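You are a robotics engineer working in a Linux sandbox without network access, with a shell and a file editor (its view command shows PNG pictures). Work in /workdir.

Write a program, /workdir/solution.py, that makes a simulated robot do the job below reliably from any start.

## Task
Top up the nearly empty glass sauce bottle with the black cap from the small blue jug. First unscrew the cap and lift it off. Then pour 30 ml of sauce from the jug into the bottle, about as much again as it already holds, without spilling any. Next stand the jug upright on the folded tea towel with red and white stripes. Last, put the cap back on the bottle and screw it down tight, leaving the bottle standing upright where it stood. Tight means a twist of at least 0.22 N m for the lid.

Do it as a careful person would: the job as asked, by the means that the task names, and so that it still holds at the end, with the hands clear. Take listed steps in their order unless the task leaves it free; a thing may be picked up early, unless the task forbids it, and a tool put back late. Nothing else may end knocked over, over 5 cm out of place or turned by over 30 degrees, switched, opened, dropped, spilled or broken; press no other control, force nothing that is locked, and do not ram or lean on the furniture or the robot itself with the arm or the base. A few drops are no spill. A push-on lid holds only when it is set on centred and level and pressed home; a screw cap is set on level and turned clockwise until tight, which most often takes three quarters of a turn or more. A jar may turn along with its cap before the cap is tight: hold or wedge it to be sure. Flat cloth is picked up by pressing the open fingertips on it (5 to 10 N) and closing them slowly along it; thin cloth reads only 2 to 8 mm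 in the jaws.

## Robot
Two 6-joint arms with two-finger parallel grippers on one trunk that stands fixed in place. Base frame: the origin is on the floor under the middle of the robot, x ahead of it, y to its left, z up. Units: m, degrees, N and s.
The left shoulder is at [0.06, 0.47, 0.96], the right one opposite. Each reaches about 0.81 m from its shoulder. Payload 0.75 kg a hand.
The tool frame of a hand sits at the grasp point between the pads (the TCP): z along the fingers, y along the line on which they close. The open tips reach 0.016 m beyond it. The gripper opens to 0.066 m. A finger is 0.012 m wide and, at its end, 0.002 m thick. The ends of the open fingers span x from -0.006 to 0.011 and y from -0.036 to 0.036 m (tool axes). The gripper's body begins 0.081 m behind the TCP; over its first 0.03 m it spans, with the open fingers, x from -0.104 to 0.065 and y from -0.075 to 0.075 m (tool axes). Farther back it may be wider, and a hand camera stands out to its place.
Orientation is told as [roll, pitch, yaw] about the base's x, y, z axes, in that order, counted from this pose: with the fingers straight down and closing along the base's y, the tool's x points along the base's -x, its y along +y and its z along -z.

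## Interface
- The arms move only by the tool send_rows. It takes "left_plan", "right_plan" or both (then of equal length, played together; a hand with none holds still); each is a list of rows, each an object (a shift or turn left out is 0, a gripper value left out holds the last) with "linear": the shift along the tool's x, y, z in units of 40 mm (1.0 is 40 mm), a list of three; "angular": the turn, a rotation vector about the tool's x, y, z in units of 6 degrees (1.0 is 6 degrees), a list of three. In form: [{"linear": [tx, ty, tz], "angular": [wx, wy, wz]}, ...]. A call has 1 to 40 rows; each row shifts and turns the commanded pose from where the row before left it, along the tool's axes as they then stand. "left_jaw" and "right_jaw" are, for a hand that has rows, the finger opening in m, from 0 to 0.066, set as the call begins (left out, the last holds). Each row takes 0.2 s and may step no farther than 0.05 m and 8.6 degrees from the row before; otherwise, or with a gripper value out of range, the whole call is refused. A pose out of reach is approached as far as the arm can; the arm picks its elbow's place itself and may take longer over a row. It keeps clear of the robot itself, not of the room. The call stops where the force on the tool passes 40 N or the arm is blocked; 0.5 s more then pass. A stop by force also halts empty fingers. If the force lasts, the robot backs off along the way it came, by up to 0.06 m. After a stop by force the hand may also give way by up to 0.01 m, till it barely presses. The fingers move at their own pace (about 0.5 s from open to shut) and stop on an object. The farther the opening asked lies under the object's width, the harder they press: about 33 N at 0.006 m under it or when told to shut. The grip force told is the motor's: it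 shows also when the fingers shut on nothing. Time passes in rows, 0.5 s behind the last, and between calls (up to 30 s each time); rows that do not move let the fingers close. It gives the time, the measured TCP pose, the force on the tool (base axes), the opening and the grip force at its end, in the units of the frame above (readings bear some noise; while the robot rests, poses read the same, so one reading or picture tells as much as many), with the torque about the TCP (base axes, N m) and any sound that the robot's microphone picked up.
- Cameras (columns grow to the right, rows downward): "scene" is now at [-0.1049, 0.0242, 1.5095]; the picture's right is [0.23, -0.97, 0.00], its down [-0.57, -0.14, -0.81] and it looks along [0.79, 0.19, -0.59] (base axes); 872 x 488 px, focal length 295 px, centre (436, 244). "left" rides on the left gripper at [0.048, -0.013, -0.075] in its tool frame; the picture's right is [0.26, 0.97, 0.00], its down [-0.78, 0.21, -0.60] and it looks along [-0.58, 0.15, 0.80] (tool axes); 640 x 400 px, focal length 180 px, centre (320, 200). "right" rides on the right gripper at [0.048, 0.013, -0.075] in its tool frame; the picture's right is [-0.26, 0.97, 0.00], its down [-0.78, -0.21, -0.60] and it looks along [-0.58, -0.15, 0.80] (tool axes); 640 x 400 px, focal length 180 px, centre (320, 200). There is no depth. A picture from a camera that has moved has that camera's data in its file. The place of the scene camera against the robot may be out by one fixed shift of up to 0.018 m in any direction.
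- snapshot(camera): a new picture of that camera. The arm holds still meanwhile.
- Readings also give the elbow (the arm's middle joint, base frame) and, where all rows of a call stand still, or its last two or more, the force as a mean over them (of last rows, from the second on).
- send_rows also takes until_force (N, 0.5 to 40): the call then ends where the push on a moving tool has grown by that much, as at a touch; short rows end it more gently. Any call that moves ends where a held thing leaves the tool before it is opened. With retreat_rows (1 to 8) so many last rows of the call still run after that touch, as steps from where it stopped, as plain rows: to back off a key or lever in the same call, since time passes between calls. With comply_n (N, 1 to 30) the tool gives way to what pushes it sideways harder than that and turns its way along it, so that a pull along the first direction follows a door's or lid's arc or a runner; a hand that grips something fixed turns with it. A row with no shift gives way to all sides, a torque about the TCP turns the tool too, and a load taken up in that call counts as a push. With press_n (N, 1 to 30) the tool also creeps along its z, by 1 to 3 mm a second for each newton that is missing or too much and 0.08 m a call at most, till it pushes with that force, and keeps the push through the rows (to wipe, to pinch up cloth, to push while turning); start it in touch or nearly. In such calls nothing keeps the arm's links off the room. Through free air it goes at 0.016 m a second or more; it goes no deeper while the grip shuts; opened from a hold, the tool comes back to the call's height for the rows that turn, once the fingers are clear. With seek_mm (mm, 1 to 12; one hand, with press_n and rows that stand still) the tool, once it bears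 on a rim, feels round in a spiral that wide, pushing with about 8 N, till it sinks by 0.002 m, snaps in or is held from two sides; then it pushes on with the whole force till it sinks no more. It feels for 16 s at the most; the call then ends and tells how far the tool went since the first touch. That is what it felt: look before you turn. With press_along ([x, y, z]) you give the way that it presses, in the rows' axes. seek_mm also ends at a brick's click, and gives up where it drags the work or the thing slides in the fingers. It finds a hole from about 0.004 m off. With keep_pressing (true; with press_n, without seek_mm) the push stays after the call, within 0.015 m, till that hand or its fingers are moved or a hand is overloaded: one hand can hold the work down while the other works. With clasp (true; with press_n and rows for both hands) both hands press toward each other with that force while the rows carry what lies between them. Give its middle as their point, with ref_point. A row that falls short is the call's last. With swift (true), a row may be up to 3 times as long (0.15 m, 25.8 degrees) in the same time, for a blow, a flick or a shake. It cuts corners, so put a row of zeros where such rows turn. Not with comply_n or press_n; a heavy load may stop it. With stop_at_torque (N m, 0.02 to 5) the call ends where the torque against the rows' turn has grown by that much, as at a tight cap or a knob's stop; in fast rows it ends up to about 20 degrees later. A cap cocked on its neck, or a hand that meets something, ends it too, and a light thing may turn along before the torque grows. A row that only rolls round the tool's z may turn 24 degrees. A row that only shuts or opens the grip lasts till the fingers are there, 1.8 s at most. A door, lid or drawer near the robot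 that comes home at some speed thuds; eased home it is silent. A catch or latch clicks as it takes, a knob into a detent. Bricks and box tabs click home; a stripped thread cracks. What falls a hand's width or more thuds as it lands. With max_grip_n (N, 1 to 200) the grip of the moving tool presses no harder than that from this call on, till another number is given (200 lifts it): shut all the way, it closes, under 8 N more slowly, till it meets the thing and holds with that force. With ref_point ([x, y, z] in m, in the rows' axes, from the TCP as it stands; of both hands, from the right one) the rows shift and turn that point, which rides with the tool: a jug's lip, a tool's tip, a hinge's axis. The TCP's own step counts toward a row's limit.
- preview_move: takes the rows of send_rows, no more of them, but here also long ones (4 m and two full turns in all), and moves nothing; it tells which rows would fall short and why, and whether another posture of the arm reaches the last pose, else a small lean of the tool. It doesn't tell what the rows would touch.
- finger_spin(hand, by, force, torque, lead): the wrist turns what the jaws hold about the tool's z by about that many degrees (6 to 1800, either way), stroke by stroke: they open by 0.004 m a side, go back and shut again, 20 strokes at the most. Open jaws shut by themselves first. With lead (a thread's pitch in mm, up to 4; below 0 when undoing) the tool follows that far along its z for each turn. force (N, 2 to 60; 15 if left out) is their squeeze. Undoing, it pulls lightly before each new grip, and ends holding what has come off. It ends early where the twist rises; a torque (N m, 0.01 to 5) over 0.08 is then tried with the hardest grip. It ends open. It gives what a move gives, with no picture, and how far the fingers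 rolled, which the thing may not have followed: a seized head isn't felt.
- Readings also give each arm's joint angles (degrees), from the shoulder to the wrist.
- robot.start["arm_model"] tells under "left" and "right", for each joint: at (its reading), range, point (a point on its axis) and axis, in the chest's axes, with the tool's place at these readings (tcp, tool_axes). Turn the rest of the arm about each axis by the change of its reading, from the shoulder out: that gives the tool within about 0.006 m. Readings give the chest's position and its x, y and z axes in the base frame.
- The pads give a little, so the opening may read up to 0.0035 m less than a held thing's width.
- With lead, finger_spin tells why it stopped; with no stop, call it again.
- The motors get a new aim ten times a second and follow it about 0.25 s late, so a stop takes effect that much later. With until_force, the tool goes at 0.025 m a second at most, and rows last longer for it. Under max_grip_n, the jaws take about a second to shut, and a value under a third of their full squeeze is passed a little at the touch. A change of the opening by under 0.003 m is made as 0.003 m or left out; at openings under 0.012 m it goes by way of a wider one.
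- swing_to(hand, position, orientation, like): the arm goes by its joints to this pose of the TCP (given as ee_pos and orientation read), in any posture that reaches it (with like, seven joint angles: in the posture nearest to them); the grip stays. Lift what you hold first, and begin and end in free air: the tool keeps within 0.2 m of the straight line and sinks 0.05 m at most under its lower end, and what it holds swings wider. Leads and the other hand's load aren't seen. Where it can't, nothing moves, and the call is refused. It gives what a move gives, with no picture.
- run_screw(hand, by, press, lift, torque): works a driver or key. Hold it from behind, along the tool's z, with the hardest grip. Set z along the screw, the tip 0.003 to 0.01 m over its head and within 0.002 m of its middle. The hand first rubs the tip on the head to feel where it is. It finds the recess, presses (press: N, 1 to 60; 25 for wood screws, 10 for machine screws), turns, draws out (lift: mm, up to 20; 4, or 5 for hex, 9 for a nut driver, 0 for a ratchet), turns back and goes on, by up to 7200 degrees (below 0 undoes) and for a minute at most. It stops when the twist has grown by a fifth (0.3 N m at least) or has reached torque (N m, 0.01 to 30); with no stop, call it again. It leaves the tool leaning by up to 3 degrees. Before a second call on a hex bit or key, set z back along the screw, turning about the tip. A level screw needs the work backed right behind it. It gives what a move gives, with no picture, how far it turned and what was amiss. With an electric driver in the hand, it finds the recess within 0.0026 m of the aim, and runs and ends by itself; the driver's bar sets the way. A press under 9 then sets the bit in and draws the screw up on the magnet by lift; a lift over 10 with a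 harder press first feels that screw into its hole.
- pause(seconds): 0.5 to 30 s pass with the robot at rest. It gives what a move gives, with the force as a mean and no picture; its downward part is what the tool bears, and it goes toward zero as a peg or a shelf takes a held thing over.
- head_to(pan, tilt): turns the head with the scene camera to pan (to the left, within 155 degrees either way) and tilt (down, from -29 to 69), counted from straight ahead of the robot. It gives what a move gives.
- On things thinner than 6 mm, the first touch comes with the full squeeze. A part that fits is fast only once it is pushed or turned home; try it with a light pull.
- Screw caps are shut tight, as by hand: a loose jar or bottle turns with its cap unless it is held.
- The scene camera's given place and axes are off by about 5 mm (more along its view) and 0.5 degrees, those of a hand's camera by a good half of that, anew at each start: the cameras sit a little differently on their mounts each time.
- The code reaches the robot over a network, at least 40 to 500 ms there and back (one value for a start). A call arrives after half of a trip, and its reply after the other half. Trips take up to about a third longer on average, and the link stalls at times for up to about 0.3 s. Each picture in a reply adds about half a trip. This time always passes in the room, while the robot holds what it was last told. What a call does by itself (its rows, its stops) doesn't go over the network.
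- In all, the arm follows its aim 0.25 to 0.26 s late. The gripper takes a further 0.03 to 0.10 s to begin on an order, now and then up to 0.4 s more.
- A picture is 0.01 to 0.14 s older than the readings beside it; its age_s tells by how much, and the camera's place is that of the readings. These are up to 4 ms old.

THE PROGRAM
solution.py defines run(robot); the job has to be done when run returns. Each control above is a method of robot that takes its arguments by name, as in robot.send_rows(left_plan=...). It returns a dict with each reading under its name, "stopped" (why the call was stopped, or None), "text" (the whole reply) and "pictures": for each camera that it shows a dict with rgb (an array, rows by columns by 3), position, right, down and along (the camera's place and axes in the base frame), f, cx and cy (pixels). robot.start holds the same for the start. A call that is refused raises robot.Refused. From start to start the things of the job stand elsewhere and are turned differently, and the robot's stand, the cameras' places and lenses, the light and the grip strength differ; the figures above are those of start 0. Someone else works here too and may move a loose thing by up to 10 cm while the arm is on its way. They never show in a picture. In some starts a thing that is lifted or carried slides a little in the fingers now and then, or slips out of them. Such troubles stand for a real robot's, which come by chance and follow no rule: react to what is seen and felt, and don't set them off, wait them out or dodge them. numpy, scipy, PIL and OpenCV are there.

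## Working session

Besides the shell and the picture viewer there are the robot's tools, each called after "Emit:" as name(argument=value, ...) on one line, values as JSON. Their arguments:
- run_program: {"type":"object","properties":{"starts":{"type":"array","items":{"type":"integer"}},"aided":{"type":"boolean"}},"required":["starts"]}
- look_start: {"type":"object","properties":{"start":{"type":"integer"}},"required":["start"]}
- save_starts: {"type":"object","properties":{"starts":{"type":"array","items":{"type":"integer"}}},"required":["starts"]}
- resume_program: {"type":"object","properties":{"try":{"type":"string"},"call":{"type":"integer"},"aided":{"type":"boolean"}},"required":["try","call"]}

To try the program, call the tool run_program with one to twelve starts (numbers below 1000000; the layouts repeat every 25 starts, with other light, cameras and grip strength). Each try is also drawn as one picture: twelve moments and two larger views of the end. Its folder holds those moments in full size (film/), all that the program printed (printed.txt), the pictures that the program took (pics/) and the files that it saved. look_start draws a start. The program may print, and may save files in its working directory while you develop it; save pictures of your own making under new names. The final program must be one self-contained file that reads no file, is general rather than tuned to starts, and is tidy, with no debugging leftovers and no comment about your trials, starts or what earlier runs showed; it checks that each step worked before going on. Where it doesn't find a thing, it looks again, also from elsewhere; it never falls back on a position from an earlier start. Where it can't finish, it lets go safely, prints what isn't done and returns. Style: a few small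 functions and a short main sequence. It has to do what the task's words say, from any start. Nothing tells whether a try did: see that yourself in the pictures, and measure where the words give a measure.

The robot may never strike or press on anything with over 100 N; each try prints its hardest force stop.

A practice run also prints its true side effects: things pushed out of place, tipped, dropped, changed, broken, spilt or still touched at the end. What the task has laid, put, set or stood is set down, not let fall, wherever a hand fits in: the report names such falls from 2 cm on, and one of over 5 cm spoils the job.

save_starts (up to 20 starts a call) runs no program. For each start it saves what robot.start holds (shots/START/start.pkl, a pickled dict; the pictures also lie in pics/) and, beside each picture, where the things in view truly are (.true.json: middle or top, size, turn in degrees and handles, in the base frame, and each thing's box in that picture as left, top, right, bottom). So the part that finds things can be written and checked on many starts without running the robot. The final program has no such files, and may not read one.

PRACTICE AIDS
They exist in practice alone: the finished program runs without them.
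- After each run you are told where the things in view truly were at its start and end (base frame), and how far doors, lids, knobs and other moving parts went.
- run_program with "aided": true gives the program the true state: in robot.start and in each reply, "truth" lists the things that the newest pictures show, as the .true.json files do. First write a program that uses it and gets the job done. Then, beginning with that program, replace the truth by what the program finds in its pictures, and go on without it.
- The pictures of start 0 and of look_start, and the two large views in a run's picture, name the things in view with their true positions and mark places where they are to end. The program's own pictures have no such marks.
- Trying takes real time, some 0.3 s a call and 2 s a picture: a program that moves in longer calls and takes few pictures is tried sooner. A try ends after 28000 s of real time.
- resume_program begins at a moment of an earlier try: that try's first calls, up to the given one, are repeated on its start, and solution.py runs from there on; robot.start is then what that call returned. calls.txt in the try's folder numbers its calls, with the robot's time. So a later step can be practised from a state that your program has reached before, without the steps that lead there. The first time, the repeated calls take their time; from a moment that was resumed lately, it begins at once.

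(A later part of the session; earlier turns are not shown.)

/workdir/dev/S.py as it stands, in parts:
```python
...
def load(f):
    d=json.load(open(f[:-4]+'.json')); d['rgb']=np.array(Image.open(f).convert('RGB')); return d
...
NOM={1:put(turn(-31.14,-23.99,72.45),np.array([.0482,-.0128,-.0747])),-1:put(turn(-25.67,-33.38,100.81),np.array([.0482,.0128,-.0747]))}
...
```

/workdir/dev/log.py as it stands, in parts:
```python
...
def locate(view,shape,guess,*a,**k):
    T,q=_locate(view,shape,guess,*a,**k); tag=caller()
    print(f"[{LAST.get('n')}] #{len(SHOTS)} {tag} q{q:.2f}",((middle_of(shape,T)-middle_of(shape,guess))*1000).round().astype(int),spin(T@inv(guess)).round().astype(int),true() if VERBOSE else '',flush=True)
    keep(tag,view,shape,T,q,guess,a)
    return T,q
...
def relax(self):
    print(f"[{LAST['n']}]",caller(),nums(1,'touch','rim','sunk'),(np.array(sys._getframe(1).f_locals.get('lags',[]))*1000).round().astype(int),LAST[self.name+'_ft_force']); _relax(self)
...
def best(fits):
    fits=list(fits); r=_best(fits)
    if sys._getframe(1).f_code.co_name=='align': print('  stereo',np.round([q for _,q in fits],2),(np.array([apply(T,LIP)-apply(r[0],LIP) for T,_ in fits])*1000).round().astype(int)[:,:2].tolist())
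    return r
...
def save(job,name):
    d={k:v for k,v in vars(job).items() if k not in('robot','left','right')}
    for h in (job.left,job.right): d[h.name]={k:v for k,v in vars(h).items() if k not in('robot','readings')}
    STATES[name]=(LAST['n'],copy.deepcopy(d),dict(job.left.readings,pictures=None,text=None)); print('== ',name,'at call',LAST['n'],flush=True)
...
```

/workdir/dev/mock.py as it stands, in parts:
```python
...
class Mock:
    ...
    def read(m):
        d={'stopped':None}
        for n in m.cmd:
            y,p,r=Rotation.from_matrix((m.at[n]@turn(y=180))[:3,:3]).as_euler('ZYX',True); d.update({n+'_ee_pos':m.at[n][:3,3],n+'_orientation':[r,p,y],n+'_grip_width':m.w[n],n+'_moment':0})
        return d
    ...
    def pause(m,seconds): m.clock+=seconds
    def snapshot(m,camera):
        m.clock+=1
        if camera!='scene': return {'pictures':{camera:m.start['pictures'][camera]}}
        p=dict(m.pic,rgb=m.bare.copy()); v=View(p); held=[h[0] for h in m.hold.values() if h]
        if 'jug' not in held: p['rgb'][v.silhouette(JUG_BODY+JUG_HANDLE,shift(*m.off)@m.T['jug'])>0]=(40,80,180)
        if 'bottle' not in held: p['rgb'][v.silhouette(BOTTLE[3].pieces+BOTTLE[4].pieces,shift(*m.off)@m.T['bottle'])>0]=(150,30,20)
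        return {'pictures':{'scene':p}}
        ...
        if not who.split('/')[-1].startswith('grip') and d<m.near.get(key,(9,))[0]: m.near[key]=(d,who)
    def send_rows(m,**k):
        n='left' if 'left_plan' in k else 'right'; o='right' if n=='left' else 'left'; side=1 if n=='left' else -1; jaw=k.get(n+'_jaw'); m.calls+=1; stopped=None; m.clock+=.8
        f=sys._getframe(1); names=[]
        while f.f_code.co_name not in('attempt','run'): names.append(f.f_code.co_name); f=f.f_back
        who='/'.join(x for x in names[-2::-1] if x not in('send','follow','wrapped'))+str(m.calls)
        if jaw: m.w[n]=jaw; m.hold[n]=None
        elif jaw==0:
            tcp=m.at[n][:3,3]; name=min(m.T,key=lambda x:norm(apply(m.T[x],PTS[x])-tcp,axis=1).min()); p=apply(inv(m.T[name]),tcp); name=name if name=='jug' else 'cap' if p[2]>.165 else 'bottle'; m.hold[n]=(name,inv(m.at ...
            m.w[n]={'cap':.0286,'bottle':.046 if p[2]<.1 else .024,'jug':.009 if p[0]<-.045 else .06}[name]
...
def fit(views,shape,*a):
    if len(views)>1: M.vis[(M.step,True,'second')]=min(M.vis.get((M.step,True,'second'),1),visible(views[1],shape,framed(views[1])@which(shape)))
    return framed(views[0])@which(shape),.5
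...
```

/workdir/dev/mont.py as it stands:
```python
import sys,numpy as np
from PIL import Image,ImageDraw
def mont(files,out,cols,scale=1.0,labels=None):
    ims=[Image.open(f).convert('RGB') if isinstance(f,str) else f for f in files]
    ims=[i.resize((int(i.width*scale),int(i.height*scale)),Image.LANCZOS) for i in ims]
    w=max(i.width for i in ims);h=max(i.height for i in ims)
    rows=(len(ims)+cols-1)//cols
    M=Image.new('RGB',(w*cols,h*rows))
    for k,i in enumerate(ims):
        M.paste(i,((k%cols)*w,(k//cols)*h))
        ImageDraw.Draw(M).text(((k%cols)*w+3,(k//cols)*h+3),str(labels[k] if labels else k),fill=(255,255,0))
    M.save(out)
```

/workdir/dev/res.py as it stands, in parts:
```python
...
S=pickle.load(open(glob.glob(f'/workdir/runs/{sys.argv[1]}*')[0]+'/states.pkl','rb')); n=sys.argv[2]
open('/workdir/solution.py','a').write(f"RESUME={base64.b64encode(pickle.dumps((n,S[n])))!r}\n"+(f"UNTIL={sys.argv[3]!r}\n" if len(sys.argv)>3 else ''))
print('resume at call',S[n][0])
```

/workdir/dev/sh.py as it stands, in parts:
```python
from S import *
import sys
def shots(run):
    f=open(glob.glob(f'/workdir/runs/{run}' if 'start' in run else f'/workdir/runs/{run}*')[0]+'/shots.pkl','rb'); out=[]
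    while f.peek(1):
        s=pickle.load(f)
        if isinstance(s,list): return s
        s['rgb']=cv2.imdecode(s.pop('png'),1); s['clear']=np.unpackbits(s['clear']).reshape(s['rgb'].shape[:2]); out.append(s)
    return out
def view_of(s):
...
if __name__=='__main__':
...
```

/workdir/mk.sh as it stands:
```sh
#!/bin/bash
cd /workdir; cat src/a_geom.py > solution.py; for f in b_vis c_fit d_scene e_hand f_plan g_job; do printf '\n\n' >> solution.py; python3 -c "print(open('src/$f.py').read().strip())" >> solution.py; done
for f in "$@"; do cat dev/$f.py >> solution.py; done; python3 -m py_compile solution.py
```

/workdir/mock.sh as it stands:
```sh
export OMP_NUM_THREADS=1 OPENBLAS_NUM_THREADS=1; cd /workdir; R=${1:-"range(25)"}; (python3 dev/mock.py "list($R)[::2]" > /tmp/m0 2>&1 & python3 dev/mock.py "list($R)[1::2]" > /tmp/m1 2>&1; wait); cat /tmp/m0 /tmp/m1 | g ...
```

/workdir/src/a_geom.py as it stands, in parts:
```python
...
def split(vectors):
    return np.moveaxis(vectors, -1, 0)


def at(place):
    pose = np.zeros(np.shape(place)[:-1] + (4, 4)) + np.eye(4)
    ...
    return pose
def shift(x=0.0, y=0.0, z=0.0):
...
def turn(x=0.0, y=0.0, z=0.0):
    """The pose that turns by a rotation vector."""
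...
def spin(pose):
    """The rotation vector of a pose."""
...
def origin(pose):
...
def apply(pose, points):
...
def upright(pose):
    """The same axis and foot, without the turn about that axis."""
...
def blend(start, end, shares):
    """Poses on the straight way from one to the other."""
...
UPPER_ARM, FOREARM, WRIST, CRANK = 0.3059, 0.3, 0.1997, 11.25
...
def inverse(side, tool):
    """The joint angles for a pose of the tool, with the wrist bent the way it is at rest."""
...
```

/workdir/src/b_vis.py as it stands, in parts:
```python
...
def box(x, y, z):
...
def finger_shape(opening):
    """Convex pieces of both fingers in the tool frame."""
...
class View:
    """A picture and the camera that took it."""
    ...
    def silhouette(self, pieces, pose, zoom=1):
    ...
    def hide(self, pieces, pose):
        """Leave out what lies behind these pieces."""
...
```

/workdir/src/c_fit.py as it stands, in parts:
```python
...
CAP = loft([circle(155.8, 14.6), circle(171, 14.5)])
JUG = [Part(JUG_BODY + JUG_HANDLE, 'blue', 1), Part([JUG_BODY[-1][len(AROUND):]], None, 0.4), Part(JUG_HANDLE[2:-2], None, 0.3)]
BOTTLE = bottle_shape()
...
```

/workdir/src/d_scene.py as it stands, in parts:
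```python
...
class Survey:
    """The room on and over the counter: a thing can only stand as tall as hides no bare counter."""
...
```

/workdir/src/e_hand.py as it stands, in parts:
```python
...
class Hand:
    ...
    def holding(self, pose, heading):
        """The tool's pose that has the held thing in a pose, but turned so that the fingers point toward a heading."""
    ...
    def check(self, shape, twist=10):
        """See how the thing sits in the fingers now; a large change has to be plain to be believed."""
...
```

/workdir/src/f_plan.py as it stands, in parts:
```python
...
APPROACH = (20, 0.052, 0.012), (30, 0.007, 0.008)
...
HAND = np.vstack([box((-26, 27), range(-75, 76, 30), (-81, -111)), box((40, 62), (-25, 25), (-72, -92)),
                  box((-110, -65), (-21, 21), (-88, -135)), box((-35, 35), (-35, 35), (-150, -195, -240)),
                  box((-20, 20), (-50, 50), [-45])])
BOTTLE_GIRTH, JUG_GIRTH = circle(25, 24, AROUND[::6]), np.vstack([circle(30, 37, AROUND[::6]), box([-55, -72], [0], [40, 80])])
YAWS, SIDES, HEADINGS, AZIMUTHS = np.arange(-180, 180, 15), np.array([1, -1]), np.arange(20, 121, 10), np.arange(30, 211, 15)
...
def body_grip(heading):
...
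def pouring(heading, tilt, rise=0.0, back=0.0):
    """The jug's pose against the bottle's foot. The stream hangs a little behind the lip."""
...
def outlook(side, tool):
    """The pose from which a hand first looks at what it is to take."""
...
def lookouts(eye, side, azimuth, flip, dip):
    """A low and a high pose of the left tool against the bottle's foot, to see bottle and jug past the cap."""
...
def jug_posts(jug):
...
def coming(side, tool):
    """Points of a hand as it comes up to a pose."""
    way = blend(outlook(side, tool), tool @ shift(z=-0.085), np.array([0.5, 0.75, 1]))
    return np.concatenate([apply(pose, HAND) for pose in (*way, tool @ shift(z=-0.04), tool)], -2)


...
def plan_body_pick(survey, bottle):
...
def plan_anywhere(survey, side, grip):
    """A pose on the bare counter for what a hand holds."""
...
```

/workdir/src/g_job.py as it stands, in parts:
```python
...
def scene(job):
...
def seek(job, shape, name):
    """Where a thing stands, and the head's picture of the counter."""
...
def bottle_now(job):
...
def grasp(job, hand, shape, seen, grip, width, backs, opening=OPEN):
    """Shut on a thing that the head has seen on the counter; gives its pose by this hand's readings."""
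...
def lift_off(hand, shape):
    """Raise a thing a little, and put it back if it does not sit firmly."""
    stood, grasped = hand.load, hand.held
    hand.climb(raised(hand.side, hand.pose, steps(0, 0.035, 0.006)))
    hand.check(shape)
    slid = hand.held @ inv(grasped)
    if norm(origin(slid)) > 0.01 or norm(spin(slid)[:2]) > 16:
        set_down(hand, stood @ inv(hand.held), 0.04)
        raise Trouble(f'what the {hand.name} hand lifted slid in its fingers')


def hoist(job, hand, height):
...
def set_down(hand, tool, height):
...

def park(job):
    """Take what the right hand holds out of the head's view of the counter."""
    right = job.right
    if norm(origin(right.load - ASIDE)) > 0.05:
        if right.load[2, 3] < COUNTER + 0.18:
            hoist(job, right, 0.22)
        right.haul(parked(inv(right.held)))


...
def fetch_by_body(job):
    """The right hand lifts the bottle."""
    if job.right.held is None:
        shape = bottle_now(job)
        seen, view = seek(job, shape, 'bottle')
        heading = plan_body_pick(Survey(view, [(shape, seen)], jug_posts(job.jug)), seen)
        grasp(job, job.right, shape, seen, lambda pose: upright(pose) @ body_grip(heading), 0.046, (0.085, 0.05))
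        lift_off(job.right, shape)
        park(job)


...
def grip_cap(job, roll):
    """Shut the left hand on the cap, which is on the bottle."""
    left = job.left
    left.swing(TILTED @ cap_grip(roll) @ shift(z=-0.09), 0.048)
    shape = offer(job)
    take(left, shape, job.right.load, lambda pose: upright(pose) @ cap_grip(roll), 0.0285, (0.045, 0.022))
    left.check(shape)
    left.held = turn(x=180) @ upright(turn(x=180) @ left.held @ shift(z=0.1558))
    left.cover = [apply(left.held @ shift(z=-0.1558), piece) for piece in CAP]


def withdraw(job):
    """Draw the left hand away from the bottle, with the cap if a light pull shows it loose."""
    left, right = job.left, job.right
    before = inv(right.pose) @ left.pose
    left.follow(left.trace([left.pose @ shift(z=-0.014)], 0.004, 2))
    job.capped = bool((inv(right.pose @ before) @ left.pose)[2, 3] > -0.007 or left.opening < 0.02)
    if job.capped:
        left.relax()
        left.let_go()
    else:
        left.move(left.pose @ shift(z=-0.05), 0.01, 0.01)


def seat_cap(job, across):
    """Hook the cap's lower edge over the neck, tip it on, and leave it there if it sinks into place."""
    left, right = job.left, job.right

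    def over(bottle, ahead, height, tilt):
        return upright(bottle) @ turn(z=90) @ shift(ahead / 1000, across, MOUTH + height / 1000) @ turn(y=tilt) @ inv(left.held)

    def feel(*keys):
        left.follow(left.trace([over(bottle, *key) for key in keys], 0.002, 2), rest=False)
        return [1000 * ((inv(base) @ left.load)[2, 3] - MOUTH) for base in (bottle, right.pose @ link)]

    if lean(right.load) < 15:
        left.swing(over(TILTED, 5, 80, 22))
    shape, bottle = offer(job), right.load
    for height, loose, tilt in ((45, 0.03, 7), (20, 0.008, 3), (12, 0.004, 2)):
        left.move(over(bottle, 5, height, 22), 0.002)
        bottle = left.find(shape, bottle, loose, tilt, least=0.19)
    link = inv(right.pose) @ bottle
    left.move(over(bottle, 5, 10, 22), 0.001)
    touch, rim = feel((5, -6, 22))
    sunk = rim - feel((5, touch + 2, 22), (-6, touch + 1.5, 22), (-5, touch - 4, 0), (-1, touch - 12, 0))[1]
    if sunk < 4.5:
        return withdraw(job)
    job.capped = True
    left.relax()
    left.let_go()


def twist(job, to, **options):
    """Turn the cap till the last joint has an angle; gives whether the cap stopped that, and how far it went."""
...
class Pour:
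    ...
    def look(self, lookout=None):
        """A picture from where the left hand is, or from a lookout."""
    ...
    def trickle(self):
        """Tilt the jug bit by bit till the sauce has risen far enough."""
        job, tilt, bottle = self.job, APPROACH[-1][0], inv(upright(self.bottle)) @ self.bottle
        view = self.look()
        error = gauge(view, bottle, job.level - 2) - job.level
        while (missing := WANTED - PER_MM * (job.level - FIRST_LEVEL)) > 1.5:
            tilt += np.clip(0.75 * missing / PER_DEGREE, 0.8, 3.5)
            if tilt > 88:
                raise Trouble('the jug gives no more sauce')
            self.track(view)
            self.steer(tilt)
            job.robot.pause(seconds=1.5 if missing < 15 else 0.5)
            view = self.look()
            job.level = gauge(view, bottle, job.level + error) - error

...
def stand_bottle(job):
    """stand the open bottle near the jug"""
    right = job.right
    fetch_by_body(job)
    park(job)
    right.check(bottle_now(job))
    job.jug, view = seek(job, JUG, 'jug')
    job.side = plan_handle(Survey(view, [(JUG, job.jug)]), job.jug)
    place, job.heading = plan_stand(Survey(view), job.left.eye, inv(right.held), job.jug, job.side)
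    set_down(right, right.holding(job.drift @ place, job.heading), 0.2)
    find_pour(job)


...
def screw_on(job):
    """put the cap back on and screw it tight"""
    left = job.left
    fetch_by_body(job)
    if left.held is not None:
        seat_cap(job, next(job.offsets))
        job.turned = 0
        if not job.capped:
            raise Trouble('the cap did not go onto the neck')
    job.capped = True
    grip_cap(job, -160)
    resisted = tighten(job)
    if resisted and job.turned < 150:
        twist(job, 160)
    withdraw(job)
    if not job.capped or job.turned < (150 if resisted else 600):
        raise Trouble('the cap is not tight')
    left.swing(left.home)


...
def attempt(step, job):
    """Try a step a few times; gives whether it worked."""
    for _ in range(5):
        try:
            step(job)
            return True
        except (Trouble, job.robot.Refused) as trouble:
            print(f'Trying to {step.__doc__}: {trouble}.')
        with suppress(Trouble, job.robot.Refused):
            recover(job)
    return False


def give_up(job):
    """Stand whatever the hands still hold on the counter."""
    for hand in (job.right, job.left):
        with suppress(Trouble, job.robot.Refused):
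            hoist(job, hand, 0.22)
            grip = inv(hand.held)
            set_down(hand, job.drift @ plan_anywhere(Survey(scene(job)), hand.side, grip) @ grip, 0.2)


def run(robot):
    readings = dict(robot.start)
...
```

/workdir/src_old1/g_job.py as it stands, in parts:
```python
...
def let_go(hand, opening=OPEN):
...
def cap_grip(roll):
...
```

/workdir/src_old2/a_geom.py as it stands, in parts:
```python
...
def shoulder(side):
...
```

```bash
cd /workdir/dev; export OMP_NUM_THREADS=1 OPENBLAS_NUM_THREADS=1; cat y4.py; python3 y4.py 2>&1 | head -40; cd ..; ./mock.sh "[12,24]"
```

```text
from sh import *
import re
rows=[]
for r in sorted(glob.glob('../runs/031*')):
    S_=shots(r.split('/')[-1]); txt=open(r+'/printed.txt').read()
    pl=np.array([float(x) for x in re.search(r'stand \[([^\]]*)\]',txt).group(1).split()])
    tr=lambda s:np.array([x for x in s['truth'] if x['name']=='hot sauce bottle'][0]['centre'])-[0,0,.084]
    a=[s for s in S_ if s['tag']=='lift_bottle']; seen,stood=a[0]['T'],a[2]['T']; drift=origin(stood-seen)
    b=[s for s in S_ if s['tag']=='screw_on']; sc=[s for s in b if s['guess'] is None][0]; h=[s for s in b if s['guess'] is not None][2]
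    f=lambda v:str((v*1000).round().astype(int))
    print(r[-7:],'sceneErr0',f(origin(seen)-tr(a[0])),'Lerr',f(origin(stood)-tr(a[0])),'drift',f(drift),'| true-aim',f(tr(sc)-pl-drift),'Rerr',f(origin(h['T'])-tr(sc)),'sceneErr1',f(origin(sc['T'])-tr(sc)),'scene-plan',f(origin(sc['T'])-pl),'nodrift',f(origin(sc['T'])-pl-drift))
_start0 sceneErr0 [-25  -4   0] Lerr [-1 -7  7] drift [24 -3  7] | true-aim [-12   0  -7] Rerr [ 7 -5  7] sceneErr1 [-19  -5   0] scene-plan [-7 -8  0] nodrift [-31  -5  -7]
_start1 sceneErr0 [-19   4   0] Lerr [ -2   5 -10] drift [ 17   1 -10] | true-aim [ 3  4 10] Rerr [  4 -10  -6] sceneErr1 [-14   5   0] scene-plan [ 6 10  0] nodrift [-11   9  10]
start10 sceneErr0 [-12  -4   0] Lerr [-8 -4 13] drift [ 4  0 13] | true-aim [ 19  -6 -13] Rerr [18 -6 10] sceneErr1 [-9 -2  0] scene-plan [14 -8  0] nodrift [ 10  -8 -13]
start12 sceneErr0 [-15 -14   0] Lerr [  2 -12   6] drift [17  3  6] | true-aim [-16   9  -6] Rerr [ 7 -3  9] sceneErr1 [ -1 -15 -17] scene-plan [  0  -3 -17] nodrift [-17  -6 -23]
start14 sceneErr0 [-14  -2   0] Lerr [ 1 10 -5] drift [16 12 -5] | true-aim [17  9  5] Rerr [-16  30   1] sceneErr1 [-9 -1  0] scene-plan [24 20  0] nodrift [9 8 5]
start16 sceneErr0 [-25   7   0] Lerr [-1 -7  6] drift [ 23 -14   6] | true-aim [-1  1 -6] Rerr [ 5 -1 14] sceneErr1 [-18   5   0] scene-plan [ 4 -8  0] nodrift [-19   6  -6]
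start17 sceneErr0 [ 0 -2  0] Lerr [ -6 -20   9] drift [ -7 -18   9] | true-aim [20 -3 -9] Rerr [-16  14  -2] sceneErr1 [ 2 -3  0] scene-plan [ 15 -24   0] nodrift [22 -6 -9]
start18 sceneErr0 [-4 -5  0] Lerr [ -4 -13   3] drift [ 0 -8  3] | true-aim [19  4 -3] Rerr [-13  20   1] sceneErr1 [-6 -5  0] scene-plan [13 -9  0] nodrift [13 -1 -3]
start21 sceneErr0 [-20 -13   0] Lerr [ -9  13 -14] drift [ 11  25 -14] | true-aim [ 8 -3 14] Rerr [ 6 -3 10] sceneErr1 [-15  -7   0] scene-plan [ 4 15  0] nodrift [ -7 -10  14]
start24 sceneErr0 [-14  -4   0] Lerr [1 1 0] drift [15  4  0] | true-aim [-11  -7   0] Rerr [-8  3 -3] sceneErr1 [-11  -2   0] scene-plan [-7 -5  0] nodrift [-22  -9   0]
_start3 sceneErr0 [ 0 13  0] Lerr [-2  7 -2] drift [-3 -6 -2] | true-aim [-5  0  2] Rerr [21 -8 12] sceneErr1 [ 13  10 -17] scene-plan [  5   4 -17] nodrift [  7  10 -15]
_start5 sceneErr0 [-26  -2   0] Lerr [-12  -9  -6] drift [14 -7 -6] | true-aim [-1 -6  6] Rerr [0 3 4] sceneErr1 [-17   0   0] scene-plan [ -4 -13   0] nodrift [-18  -6   6]
== 12  28s off 4 yaw 30 movejug=0.15 jug[ 0.52 -0.02]h0.165 standbot=0.25 pourpou=0.42[120,90,1,25] standtow=0.58
    stand_bottle:bottle-towel=1(set_down/lower65) pour:R-bottle=5(grasp/take/move76) screw_on:bottle-towel=2(lift_off/climb126)
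== 24  28s off 4 yaw -0 movejug=0.17 jug[ 0.54 -0.02]h0.165 standbot=0.26 pourpou=0.42[105,90,0,5] standtow=0.54
    stand_bottle:bottle-towel=1(set_down/lower66) pour:R-bottle=2(grasp/take/move78) screw_on:bottle-towel=2(lift_off/climb128) move_jug:lboth=-7deg(set_down/lower37)
```

```bash
cd /workdir; cat dev/sub.py; cp -r src src_old3; cat > /tmp/ed.py <<'EOF'
import sys; sys.path.insert(0,'/workdir/dev')
def sub(f,a,b):
    p=f'/workdir/src/{f}.py'; s=open(p).read(); assert s.count(a)==1,(f,a,s.count(a)); open(p,'w').write(s.replace(a,b))
# forearm
sub('f_plan','''BOTTLE_GIRTH, JUG_GIRTH =''','''ARM = box((-30, 30), (-30, 30), (-50, -100, -150, -200))
BOTTLE_GIRTH, JUG_GIRTH =''')
sub('f_plan','''    """Points of a hand as it comes up to a pose."""
    way = blend(outlook(side, tool), tool @ shift(z=-0.085), np.array([0.5, 0.75, 1]))
    return np.concatenate([apply(pose, HAND) for pose in (*way, tool @ shift(z=-0.04), tool)], -2)''','''    """Points of a hand as it comes up to a pose, and of the forearm there."""
    way = blend(outlook(side, tool), tool @ shift(z=-0.085), np.array([0.5, 0.75, 1]))
    bend, roll = split(inverse(side, tool))[4:]
    forearm = apply(tool @ shift(z=-WRIST) @ turn(z=side * roll) @ turn(y=-bend), ARM)
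    return np.concatenate([forearm, *(apply(pose, HAND) for pose in (*way, tool @ shift(z=-0.04), tool))], -2)''')
# check: wider search when poor
sub('e_hand','''        view = self.look()
        pose, quality = locate(view, shape, self.load, 0.008, 9, twist)
        pose, quality = best([(pose, quality - 0.04), fit([view], shape, self.load, self.load, [0.002] * 3 + [2] * 3)])
        if quality > 0.23:
            self.held = inv(self.pose) @ pose''','''        view = self.look()
        found = fit([view], shape, self.load, self.load, [0.002] * 3 + [2] * 3)
        for loose, tilt, doubt in ((0.008, 9, 0.04), (0.025, 18, 0.08)):
            pose, quality = locate(view, shape, self.load, loose, tilt, twist)
            found = best([found, (pose, quality - doubt)])
            if found[1] > 0.23:
                self.held = inv(self.pose) @ found[0]
                return''')
sub('g_job','''    stood, grasped = hand.load, hand.held
''','''    stood, grasped, width = hand.load, hand.held, hand.opening
''')
sub('g_job','''    if norm(origin(slid)) > 0.01 or norm(spin(slid)[:2]) > 16:
''','''    if norm(origin(slid)) > 0.01 or norm(spin(slid)[:2]) > 16 or abs(hand.opening - width) > 0.0025:
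''')
sub('g_job','''def park(job):''','''def put_down(job, hand):
    """Stand what a hand holds anywhere on the bare counter."""
    hoist(job, hand, 0.22)
    grip = inv(hand.held)
    set_down(hand, job.drift @ plan_anywhere(Survey(scene(job)), hand.side, grip) @ grip, 0.2)


def park(job):''')
sub('g_job','''    """The right hand lifts the bottle."""
    if job.right.held is None:
        shape = bottle_now(job)
        seen, view = seek(job, shape, 'bottle')
        heading = plan_body_pick(Survey(view, [(shape, seen)], jug_posts(job.jug)), seen)
        grasp(job, job.right, shape, seen, lambda pose: upright(pose) @ body_grip(heading), 0.046, (0.085, 0.05))
        lift_off(job.right, shape)
        park(job)''','''    """The right hand lifts the bottle, anew if that has slid down to its shoulder."""
    if job.right.held is not None and job.right.opening < 0.042:
        job.right.check(bottle_now(job))
        put_down(job, job.right)
    if job.right.held is None:
        shape = bottle_now(job)
        seen, view = seek(job, shape, 'bottle')
        heading = plan_body_pick(Survey(view, [(shape, seen)], jug_posts(job.jug)), seen)
        grasp(job, job.right, shape, seen, lambda pose: upright(pose) @ body_grip(heading), 0.046, (0.085, 0.05))
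        lift_off(job.right, shape)
        park(job)''')
sub('g_job','''    if job.capped:
        grip_cap(job, 160)''','''    if job.capped:
        fetch_by_body(job)
        grip_cap(job, 160)''')
sub('g_job','''cap_grip(roll) @ shift(z=-0.09), 0.048)''','''cap_grip(roll) @ shift(0.04, 0, -0.09), 0.048)''')
sub('g_job','''    """Hook the cap's lower edge over the neck, tip it on, and leave it there if it sinks into place."""''','''    """Hook the cap's lower edge over the neck, tip it on, and leave it there if the thread takes it."""''')
sub('g_job','''    if sunk < 4.5:
        return withdraw(job)
    job.capped = True
    left.relax()
    left.let_go()
''','''    job.turned = 0
    if sunk > 1:
        twist(job, -160, step=6, stop_at_torque=0.35)
        left.relax()
    withdraw(job)
''')
sub('g_job','''        seat_cap(job, next(job.offsets))
        job.turned = 0
''','''        seat_cap(job, next(job.offsets))
''')
sub('g_job','''    set_down(right, right.holding(job.drift @ place, job.heading), 0.2)
''','''    set_down(right, right.holding(at(0.7 * origin(job.drift)) @ place, job.heading), 0.2)
''')
sub('g_job','''            hoist(job, hand, 0.22)
            grip = inv(hand.held)
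            set_down(hand, job.drift @ plan_anywhere(Survey(scene(job)), hand.side, grip) @ grip, 0.2)


def run''','''            put_down(job, hand)


def run''')
EOF
python3 /tmp/ed.py; grep -n "screw_on(job)" -A22 src/g_job.py | head -40; ./mock.sh "[12,24,0,7]"
```

```text
def sub(p,a,b):
    p='/workdir/'+p; s=open(p).read(); assert a in s,(p,a); open(p,'w').write(s.replace(a,b))
def between(p,a,b,new):
    p='/workdir/'+p; s=open(p).read(); i=s.index(a); j=s.index(b,i) if b else len(s); open(p,'w').write(s[:i]+new+s[j:])
417:def screw_on(job):
418-    """put the cap back on and screw it tight"""
419-    left = job.left
420-    fetch_by_body(job)
421-    if left.held is not None:
422-        seat_cap(job, next(job.offsets))
423-        if not job.capped:
424-            raise Trouble('the cap did not go onto the neck')
425-    job.capped = True
426-    grip_cap(job, -160)
427-    resisted = tighten(job)
428-    if resisted and job.turned < 150:
429-        twist(job, 160)
430-    withdraw(job)
431-    if not job.capped or job.turned < (150 if resisted else 600):
432-        raise Trouble('the cap is not tight')
433-    left.swing(left.home)
434-
435-
436-def return_bottle(job):
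437-    """stand the bottle where it stood"""
438-    left, right, first, shape = job.left, job.right, job.first, bottle_now(job)
439-    if left.held is None and right.held is None:
== 12  24s off 4 yaw 0 movejug=0.15 jug[0.34 0.02]h0.165 takehan=0.46 standbot=0.25 pourpou=0.29[120,120,0,25] takebot=0.55
    vispourJalign=0.03 vispourJsecond=0.04
== 0  27s off 4 yaw -90 takebot=0.44 movejug=0.23 jug[0.5  0.06]h0.165 standbot=0.26 pourpou=0.47[105,75,1,25] standtow=0.55
    lift_bottle:bottle-jug=14(hoist/climb7) stand_bottle:bottle-towel=1(set_down/lower67) screw_on:bottle-towel=2(lift_off/climb130)
== 24  25s off 4 yaw -0 movejug=0.17 jug[ 0.48 -0.04]h0.165 standbot=0.25 pourpou=0.42[105,90,0,5] standtow=0.56
    stand_bottle:bottle-towel=1(set_down/lower/relax69) screw_on:bottle-towel=1(lift_off/climb126)
== 7  25s off 4 yaw 0 movejug=0.28 jug[0.36 0.14]h0.165 standbot=0.31 pourpou=0.41[105,105,1,38]
```

```bash
cd /workdir; cat dev/y2.py; export OMP_NUM_THREADS=1 OPENBLAS_NUM_THREADS=1; python3 dev/mock.py "[12]" -v
```

```text
from S import *
import sys
exec(sys.argv[1] if len(sys.argv)>1 else '')
eye=NOM[1]; bg=pickle.load(open('../runs/029_start6/shots.pkl','rb'))[43]['rgb']
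def pic(tool,jug):
    c=tool@eye; v=View(dict(rgb=bg,f=180,cx=320,cy=200,right=c[:3,0],down=c[:3,1],along=c[:3,2],position=c[:3,3]))
    v.hide(finger_shape(.0286)+[apply(inv(cap_grip(0)),p) for p in CAP],tool)
    im=(bg*.5*(1-v.clear[...,None])+v.clear[...,None]*120).astype(np.uint8)
    for sh,T,col in((BOTTLE[1:],np.eye(4),(255,120,0)),(JUG,jug,(60,120,255))):
        m=v.silhouette([p for part in sh for p in part.pieces],T)>0; im[m]=(im[m]*.5+np.array(col)*.5)
    return cv2.resize(im[:260],None,fx=.5,fy=.5,interpolation=cv2.INTER_AREA)
rows=[]
for side,flip in product((1,-1),(0,1)):
  for dip in DIPS[[0,-1]]:
    L=lookouts(eye,np.array(side),side*90,np.array(flip),dip)
    r=np.hstack([pic(L[k],pouring(0,*st)) for st,k in((APPROACH[0],0),(APPROACH[0],1),(APPROACH[1],0),(APPROACH[1],1),([45],0),([62],0))]); cv2.putText(r,f'{side} {flip} {dip}',(5,120),0,.5,(255,255,0)); rows.append(r)
Image.fromarray(np.vstack(rows)).save('/tmp/a.png')
plan take the bottle [np.int64(-10), np.int64(30)] 0.948354985878205
plan move the jug [np.int64(1580)] 0.14869281888637667
plan take the jug's handle [np.int64(1)] 0.4570870531845253
plan take the jug's handle [np.int64(1)] 0.4570870531845253
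plan stand the bottle [np.int64(9)] 0.25484738223661263
plan pour [np.int64(120), np.int64(120), np.int64(0), np.int64(25)] 0.2901901207234459
plan take the jug's handle [np.int64(1)] 0.4570870531845253
plan pour [np.int64(120), np.int64(120), np.int64(0), np.int64(25)] 0.29023317240250707
plan stand the jug on the towel [array([ 0.3 , -0.14]), np.int64(-30)] 0.6339710196282341
plan take the open bottle [np.int64(120)] 0.5540473871209657
Done.
== 12 calls 181 clock 617 23s off 4 yaw 0 movejug=0.15 jug[0.34 0.02]h0.165 takehan=0.46 standbot=0.25 pourpou=0.29[120,120,0,25] takebot=0.55
    vispourJalign=0.03 vispourJsecond=0.04
```

```bash
cd /workdir/dev; export OMP_NUM_THREADS=1 OPENBLAS_NUM_THREADS=1; cat > y2.py <<'EOF'
from S import *
import sys
exec(sys.argv[1] if len(sys.argv)>1 else '')
eye=NOM[1]; bg=pickle.load(open('../runs/029_start6/shots.pkl','rb'))[43]['rgb']
def pic(tool,jug):
    c=tool@eye; v=View(dict(rgb=bg,f=180,cx=320,cy=200,right=c[:3,0],down=c[:3,1],along=c[:3,2],position=c[:3,3]))
    v.hide(finger_shape(.0286)+[apply(inv(cap_grip(0)),p) for p in CAP],tool)
    im=(bg*.5*(1-v.clear[...,None])+v.clear[...,None]*120).astype(np.uint8)
    for sh,T,col in((BOTTLE[1:],np.eye(4),(255,120,0)),(JUG,jug,(60,120,255))):
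        m=v.silhouette([p for part in sh for p in part.pieces],T)>0; im[m]=(im[m]*.5+np.array(col)*.5)
    return cv2.resize(im[:260],None,fx=.4,fy=.4,interpolation=cv2.INTER_AREA)
rows=[]
for side,flip in product((1,-1),(0,1)):
  for aside in (60,90,120):
    dip=25
    L=lookouts(eye,np.array(side),side*aside,np.array(flip),dip)
    r=np.hstack([pic(L[k],pouring(0,*st)) for st,k in((APPROACH[0],0),(APPROACH[0],1),(APPROACH[1],0),(APPROACH[1],1),([62],0))]); cv2.putText(r,f'{side} {flip} {aside}',(5,95),0,.5,(255,255,0)); rows.append(r)
Image.fromarray(np.vstack(rows)).save('/tmp/a.png')
EOF
python3 y2.py
```

```text
(no output)
```

View /tmp/a.png

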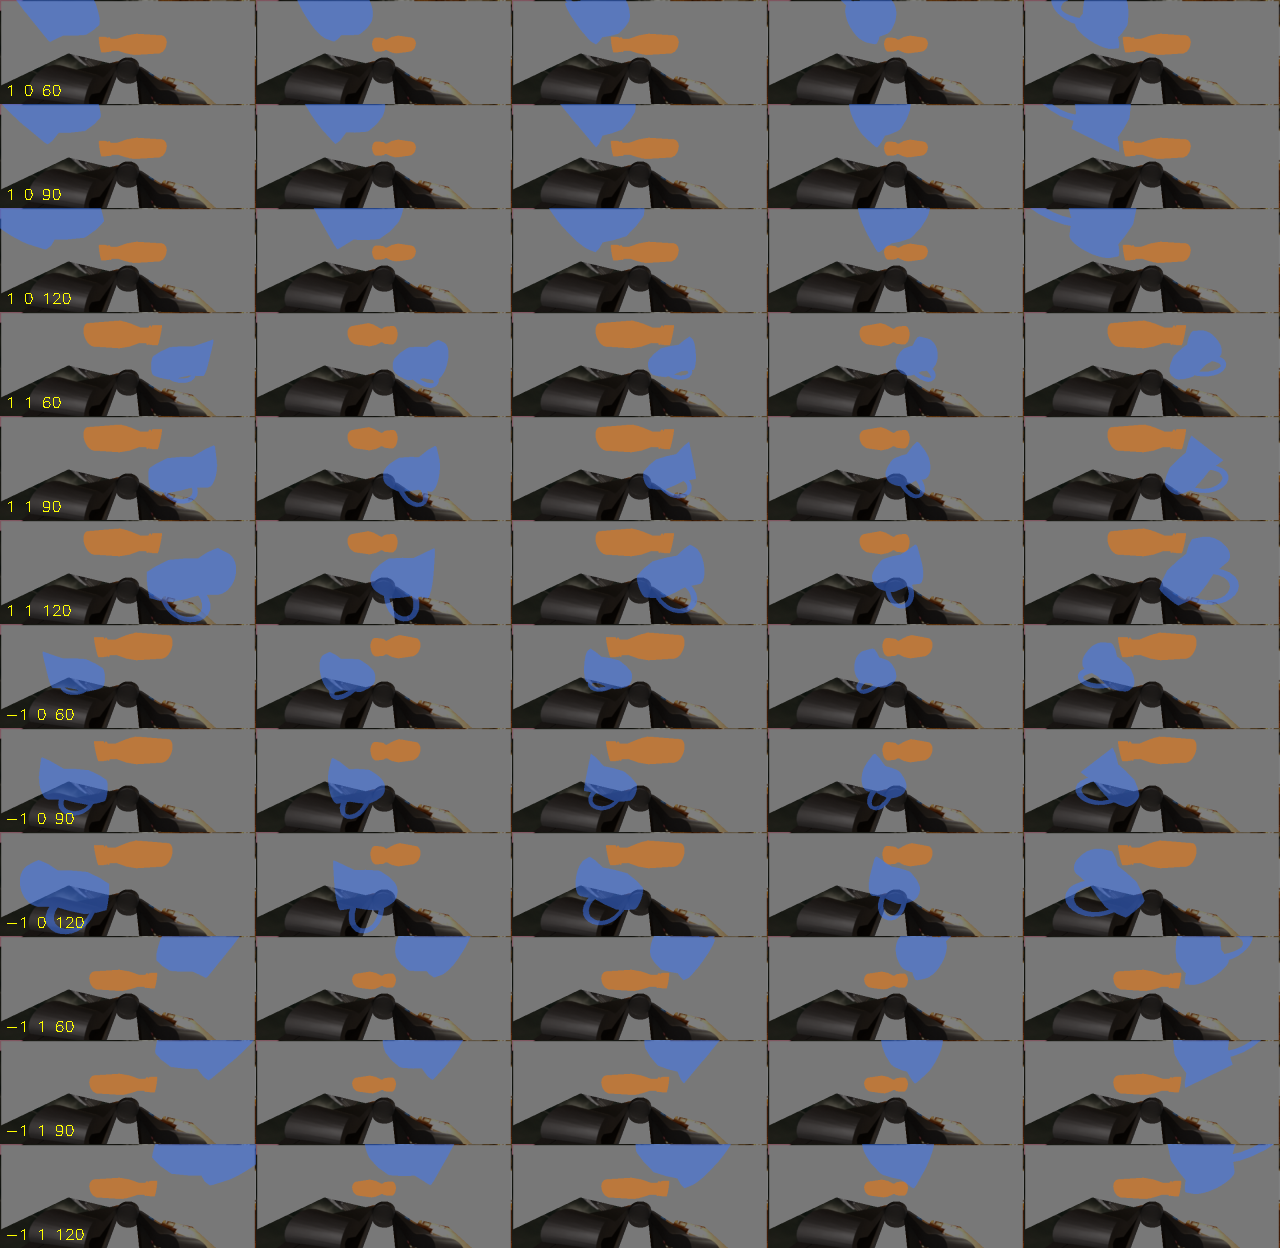

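```bash
cd /workdir; cat > /tmp/ed0.py <<'EOF'
def sub(f,a,b):
    p=f'/workdir/src/{f}.py'; s=open(p).read(); assert s.count(a)==1,(f,a,s.count(a)); open(p,'w').write(s.replace(a,b))
EOF
cat /tmp/ed0.py - > /tmp/ed.py <<'EOF'
sub('f_plan','''/ 0.04 - 0.3
''','''/ 0.04 - 0.3
        yield np.where((side > 0) == flip, 2, (125 - aside) / 30)
''')
EOF
python3 /tmp/ed.py; ./mock.sh
```

```text
== 0  27s off 4 yaw -90 takebot=0.44 movejug=0.23 jug[0.5  0.06]h0.165 standbot=0.26 pourpou=0.46[105,75,1,25] standtow=0.55
    lift_bottle:bottle-jug=14(hoist/climb7) stand_bottle:bottle-towel=1(set_down/lower67) screw_on:bottle-towel=2(lift_off/climb130)
== 2  30s off 4 yaw 70 movejug=0.26 jug[0.34 0.04]h0.165 standbot=0.50 pourpou=0.61[105,75,1,38] pourpou=0.65[105,75,1,38]
== 4  28s off 4 yaw 100 movejug=0.32 jug[0.36 0.02]h0.065 standbot=0.36 pourpou=0.50[105,75,1,38] standtow=0.49
== 6  27s off 5 yaw 110 movejug=0.25 jug[0.34 0.12]h0.065 standbot=0.25 pourpou=0.34[75,60,0,5] pourpou=0.35[75,60,0,5]
    move_jug:L-stamp=17(set_down/lower33)
== 8  34s off 4 yaw -0 movejug=0.37 jug[0.36 0.06]h0.165 standbot=0.49 pourpou=0.62[105,75,1,38] pourpou=0.64[105,75,1,38]
== 10  32s off 3 yaw 70 takebot=0.09 movejug=0.07 jug[0.34 0.02]h0.165 standbot=0.42 pourpou=0.48[105,90,1,38]
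    visliftBlift_off=0.18
== 12  27s off 4 yaw 30 movejug=0.15 jug[0.34 0.02]h0.165 takehan=0.46 standbot=0.25 pourpou=0.49[105,75,1,38] standtow=0.52
    stand_bottle:bottle-towel=1(set_down/lower/relax67) screw_on:bottle-towel=1(lift_off/climb126)
== 14  25s off 4 yaw 90 movejug=0.31 jug[0.34 0.04]h0.165 standbot=0.47 pourpou=0.58[105,75,1,38] pourpou=0.59[105,75,1,38] standtow=0.59
== 16  32s off 3 yaw -0 takebot=0.42 movejug=0.19 jug[0.32 0.18]h0.165 standbot=0.30 pourpou=0.41[105,105,1,38] pourpou=0.42[105,105,1,38]
== 18  31s off 3 yaw 70 movejug=0.24 jug[0.34 0.02]h0.165 standbot=0.42 pourpou=0.60[105,75,1,38] pourpou=0.62[105,75,1,38]
    visliftBlift_off=0.19
== 20  23s off 4 yaw 0 takebot=0.55 movejug=0.18 jug[0.4 0.1]h0.165 standbot=0.37 pourpou=0.52[105,90,1,38] pourpou=0.53[105,90,1,38] takebot=0.41
== 22  24s off 4 yaw -0 movejug=0.32 jug[0.34 0.12]h0.165 standbot=0.31 pourpou=0.34[105,60,1,38] pourpou=0.37[105,60,0,5]
    move_jug:L-stamp=18(set_down/lower33)
== 24  23s off 4 yaw -0 movejug=0.17 jug[ 0.48 -0.04]h0.165 standbot=0.25 pourpou=0.42[105,90,0,5] standtow=0.56
    stand_bottle:bottle-towel=1(set_down/lower/relax69) screw_on:bottle-towel=1(lift_off/climb126)
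== 1  23s off 4 yaw -0 movejug=0.19 jug[0.36 0.12]h0.165 standbot=0.28 pourpou=0.57[105,90,1,38] pourpou=0.60[105,90,1,38]
    stand_bottle:bottle-towel=1(set_down/lower66) screw_on:bottle-towel=2(lift_off/climb128)
== 3  20s off 4 yaw 30 movejug=0.21 jug[0.34 0.18]h0.065 takehan=0.49 standbot=0.22 pourpou=0.34[75,60,0,5] pourpou=0.35[75,60,0,5] standtow=0.57
    stand_bottle:bottle-towel=1(set_down/lower65) pour:rfing-towel=11(grasp/take/move76) screw_on:bottle-towel=2(lift_off/climb126)
== 5  27s off 3 yaw -0 movejug=0.21 jug[0.36 0.12]h0.165 standbot=0.27 pourpou=0.54[105,90,1,38] pourpou=0.56[105,90,1,38] standtow=0.57
    stand_bottle:bottle-towel=1(set_down/lower64) screw_on:bottle-towel=2(lift_off/climb125)
== 7  35s off 4 yaw 0 movejug=0.28 jug[0.36 0.14]h0.165 standbot=0.31 pourpou=0.41[105,105,1,38]
== 9  25s off 4 yaw 70 movejug=0.27 jug[0.54 0.04]h0.165 takehan=0.45 standbot=0.33 pourpou=0.37[90,60,0,5] takehan=0.44
    pour:R-towel=9(grasp/take/move76)
== 11  36s off 4 yaw -60 takebot=0.49 movejug=0.30 jug[0.34 0.12]h0.165 standbot=0.36 pourpou=0.41[105,75,1,25] pourpou=0.47[105,90,0,5]
    pour:jug-towel=14(lift_off/climb80)
== 13  25s off 4 yaw -0 movejug=0.28 jug[0.42 0.12]h0.165 standbot=0.33 pourpou=0.39[105,105,1,38] takebot=0.41
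== 15  28s off 5 yaw 60 movejug=0.22 jug[0.56 0.06]h0.065 takehan=0.59 standbot=0.24 pourpou=0.28[45,60,1,25] standtow=0.56
    pour:R-towel=17(grasp/take/move78) move_jug:lboth=-4deg(set_down/lower37)
== 17  27s off 4 yaw -0 takebot=0.41 movejug=0.22 jug[0.36 0.04]h0.165 standbot=0.42 pourpou=0.64[105,90,1,38] pourpou=0.66[105,90,1,38]
    move_jug:lfing-stamp=14(set_down/lower/let_go/move40) screw_on:bottle-towel=18(lift_off/climb128)
== 19  31s off 4 yaw -0 movejug=0.26 jug[0.56 0.06]h0.065 standbot=0.28 pourpou=0.63[105,90,1,38]
    stand_bottle:bottle-towel=1(set_down/lower66) screw_on:bottle-towel=1(lift_off/climb130)
== 21  27s off 4 yaw 20 takebot=0.37 movejug=0.29 jug[0.46 0.18]h0.165 takehan=0.43 standbot=0.36 pourpou=0.40[120,105,0,5]
    lift_bottle:bottle-jug=12(hoist/climb7) pour:R-towel=9(grasp/take/move76)
== 23  28s off 4 yaw -0 movejug=0.24 jug[0.54 0.08]h0.165 standbot=0.44 pourpou=0.56[105,90,1,38]
    move_jug:lboth=-6deg(set_down/lower37)
```

```bash
cd /workdir; export OMP_NUM_THREADS=1 OPENBLAS_NUM_THREADS=1; mkdir -p /tmp/lt; cat > dev/logtest.py <<'EOF'
def _wrap(name):
    f=getattr(Mock,name)
    def g(m,**k):
        r=f(m,**k) or {}; r.update(text='',clock=m.clock,left_ft_force=[0,0,0],right_ft_force=[0,0,0]); return r
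    setattr(Mock,name,g)
for _n in('send_rows','snapshot','pause','head_to'): _wrap(_n)
_i=Mock.__init__
def _init(m,s): _i(m,s); m.start['clock']=0
Mock.__init__=_init
exec(compile(open('/workdir/dev/log.py').read().replace('_choose','_choose2').replace('_gauge','_gauge2'),'log','exec'))
EOF
cd /tmp/lt; EXTRA="exec(open('/workdir/dev/logtest.py').read())" python3 /workdir/dev/mock.py "[7]"; wc log.txt; grep -n -A12 Traceback log.txt; tail -42 log.txt | cut -c1-170 | head -24
```

```text
Done.
calls 259 clock 635.0000000000044 real 19 {'snapshot': 0.0, 'send_rows': 9.6, 'pause': 0.0} cpu 20 MB 192 03:37:33
== 7 calls 184 clock 635 19s off 4 yaw 0 movejug=0.28 jug[0.36 0.14]h0.165 standbot=0.31 pourpou=0.41[105,105,1,38]
    lift_bottle:bottle-counter=0(lift_bottle/fetch_by_neck/grasp/take/grip/grip/call/g5) move_jug:jug-counter=0(move_jug/grasp/take/grip/grip/call/g24) pour:jug-counter=-0(pour/fetch_jug/grasp/take/grip/grip/call/g79) screw_on:bottle-counter=-0(screw_on/fetch_by_body/grasp/take/grip/grip/call/g126)
 128 1239 7197 log.txt
[172] rest_jug/lower/let_go right grip 0.032 
[176] #59 rest_jug scene q0.50 [ 462. -119.] 45 [ 2.  1. -0.]
==  screw_on at call 176
[177] #60 screw_on/fetch_by_body/seek scene q0.50 [339.  26.] -155 
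plan take the open bottle [20] 1.03
[180] #61 screw_on/fetch_by_body/grasp/approach q0.50 [0 0 0] [0 0 0] 
[182] #62 screw_on/fetch_by_body/grasp q0.50 [0 0 0] [0 0 0] 
[184] #63 screw_on/fetch_by_body/grasp q0.50 [0 0 0] [0 0 0] 
[186] screw_on/fetch_by_body/grasp right grip 0.046 
[188] #64 screw_on/fetch_by_body/lift_off/check q0.50 [0 0 0] [0 0 0] 
[194] #65 screw_on/seat_cap/offer/check q0.50 [0 0 0] [0 0 0] 
[196] #66 screw_on/seat_cap q0.50 [0 0 0] [0 0 0] 
[198] #67 screw_on/seat_cap q0.50 [0 0 0] [0 0 0] 
[200] #68 screw_on/seat_cap q0.50 [0 0 0] [0 0 0] 
[204] twist False 131 0
[204] screw_on/seat_cap {'touch': -1.5, 'rim': -1.5, 'sunk': 8.0} [] [0, 0, 0]
[206] screw_on/seat_cap/withdraw/withdraw {} [] [0, 0, 0]
[208] screw_on/seat_cap/withdraw/withdraw/let_go left grip 0.048 
[209] withdraw {'touch': -1.5, 'rim': -1.5, 'sunk': 8.0} capped True turned 131 
[213] #69 screw_on/grip_cap/offer/check q0.50 [0 0 0] [0 0 0] 
[214] #70 screw_on/grip_cap/approach q0.50 [0 0 0] [0 0 0] 
[216] #71 screw_on/grip_cap q0.50 [0 0 0] [0 0 0] 
[218] #72 screw_on/grip_cap q0.50 [0 0 0] [0 0 0] 
[220] screw_on/grip_cap left grip 0.0286 log:110: DeprecationWarning: Pickle, copy, and deepcopy support will be removed from itertools in Python 3.14.
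```

```bash
cd /workdir; pkill -f mem.log; ./mk.sh log; python3 - <<'EOF'
s=open('/workdir/solution.py').read(); a='for _ in range(5):\n        try:'; assert a in s; open('/workdir/solution.py','w').write(s.replace(a,a.replace('5','3')))
EOF
python3 -m py_compile solution.py
```

```text
(no output)
```

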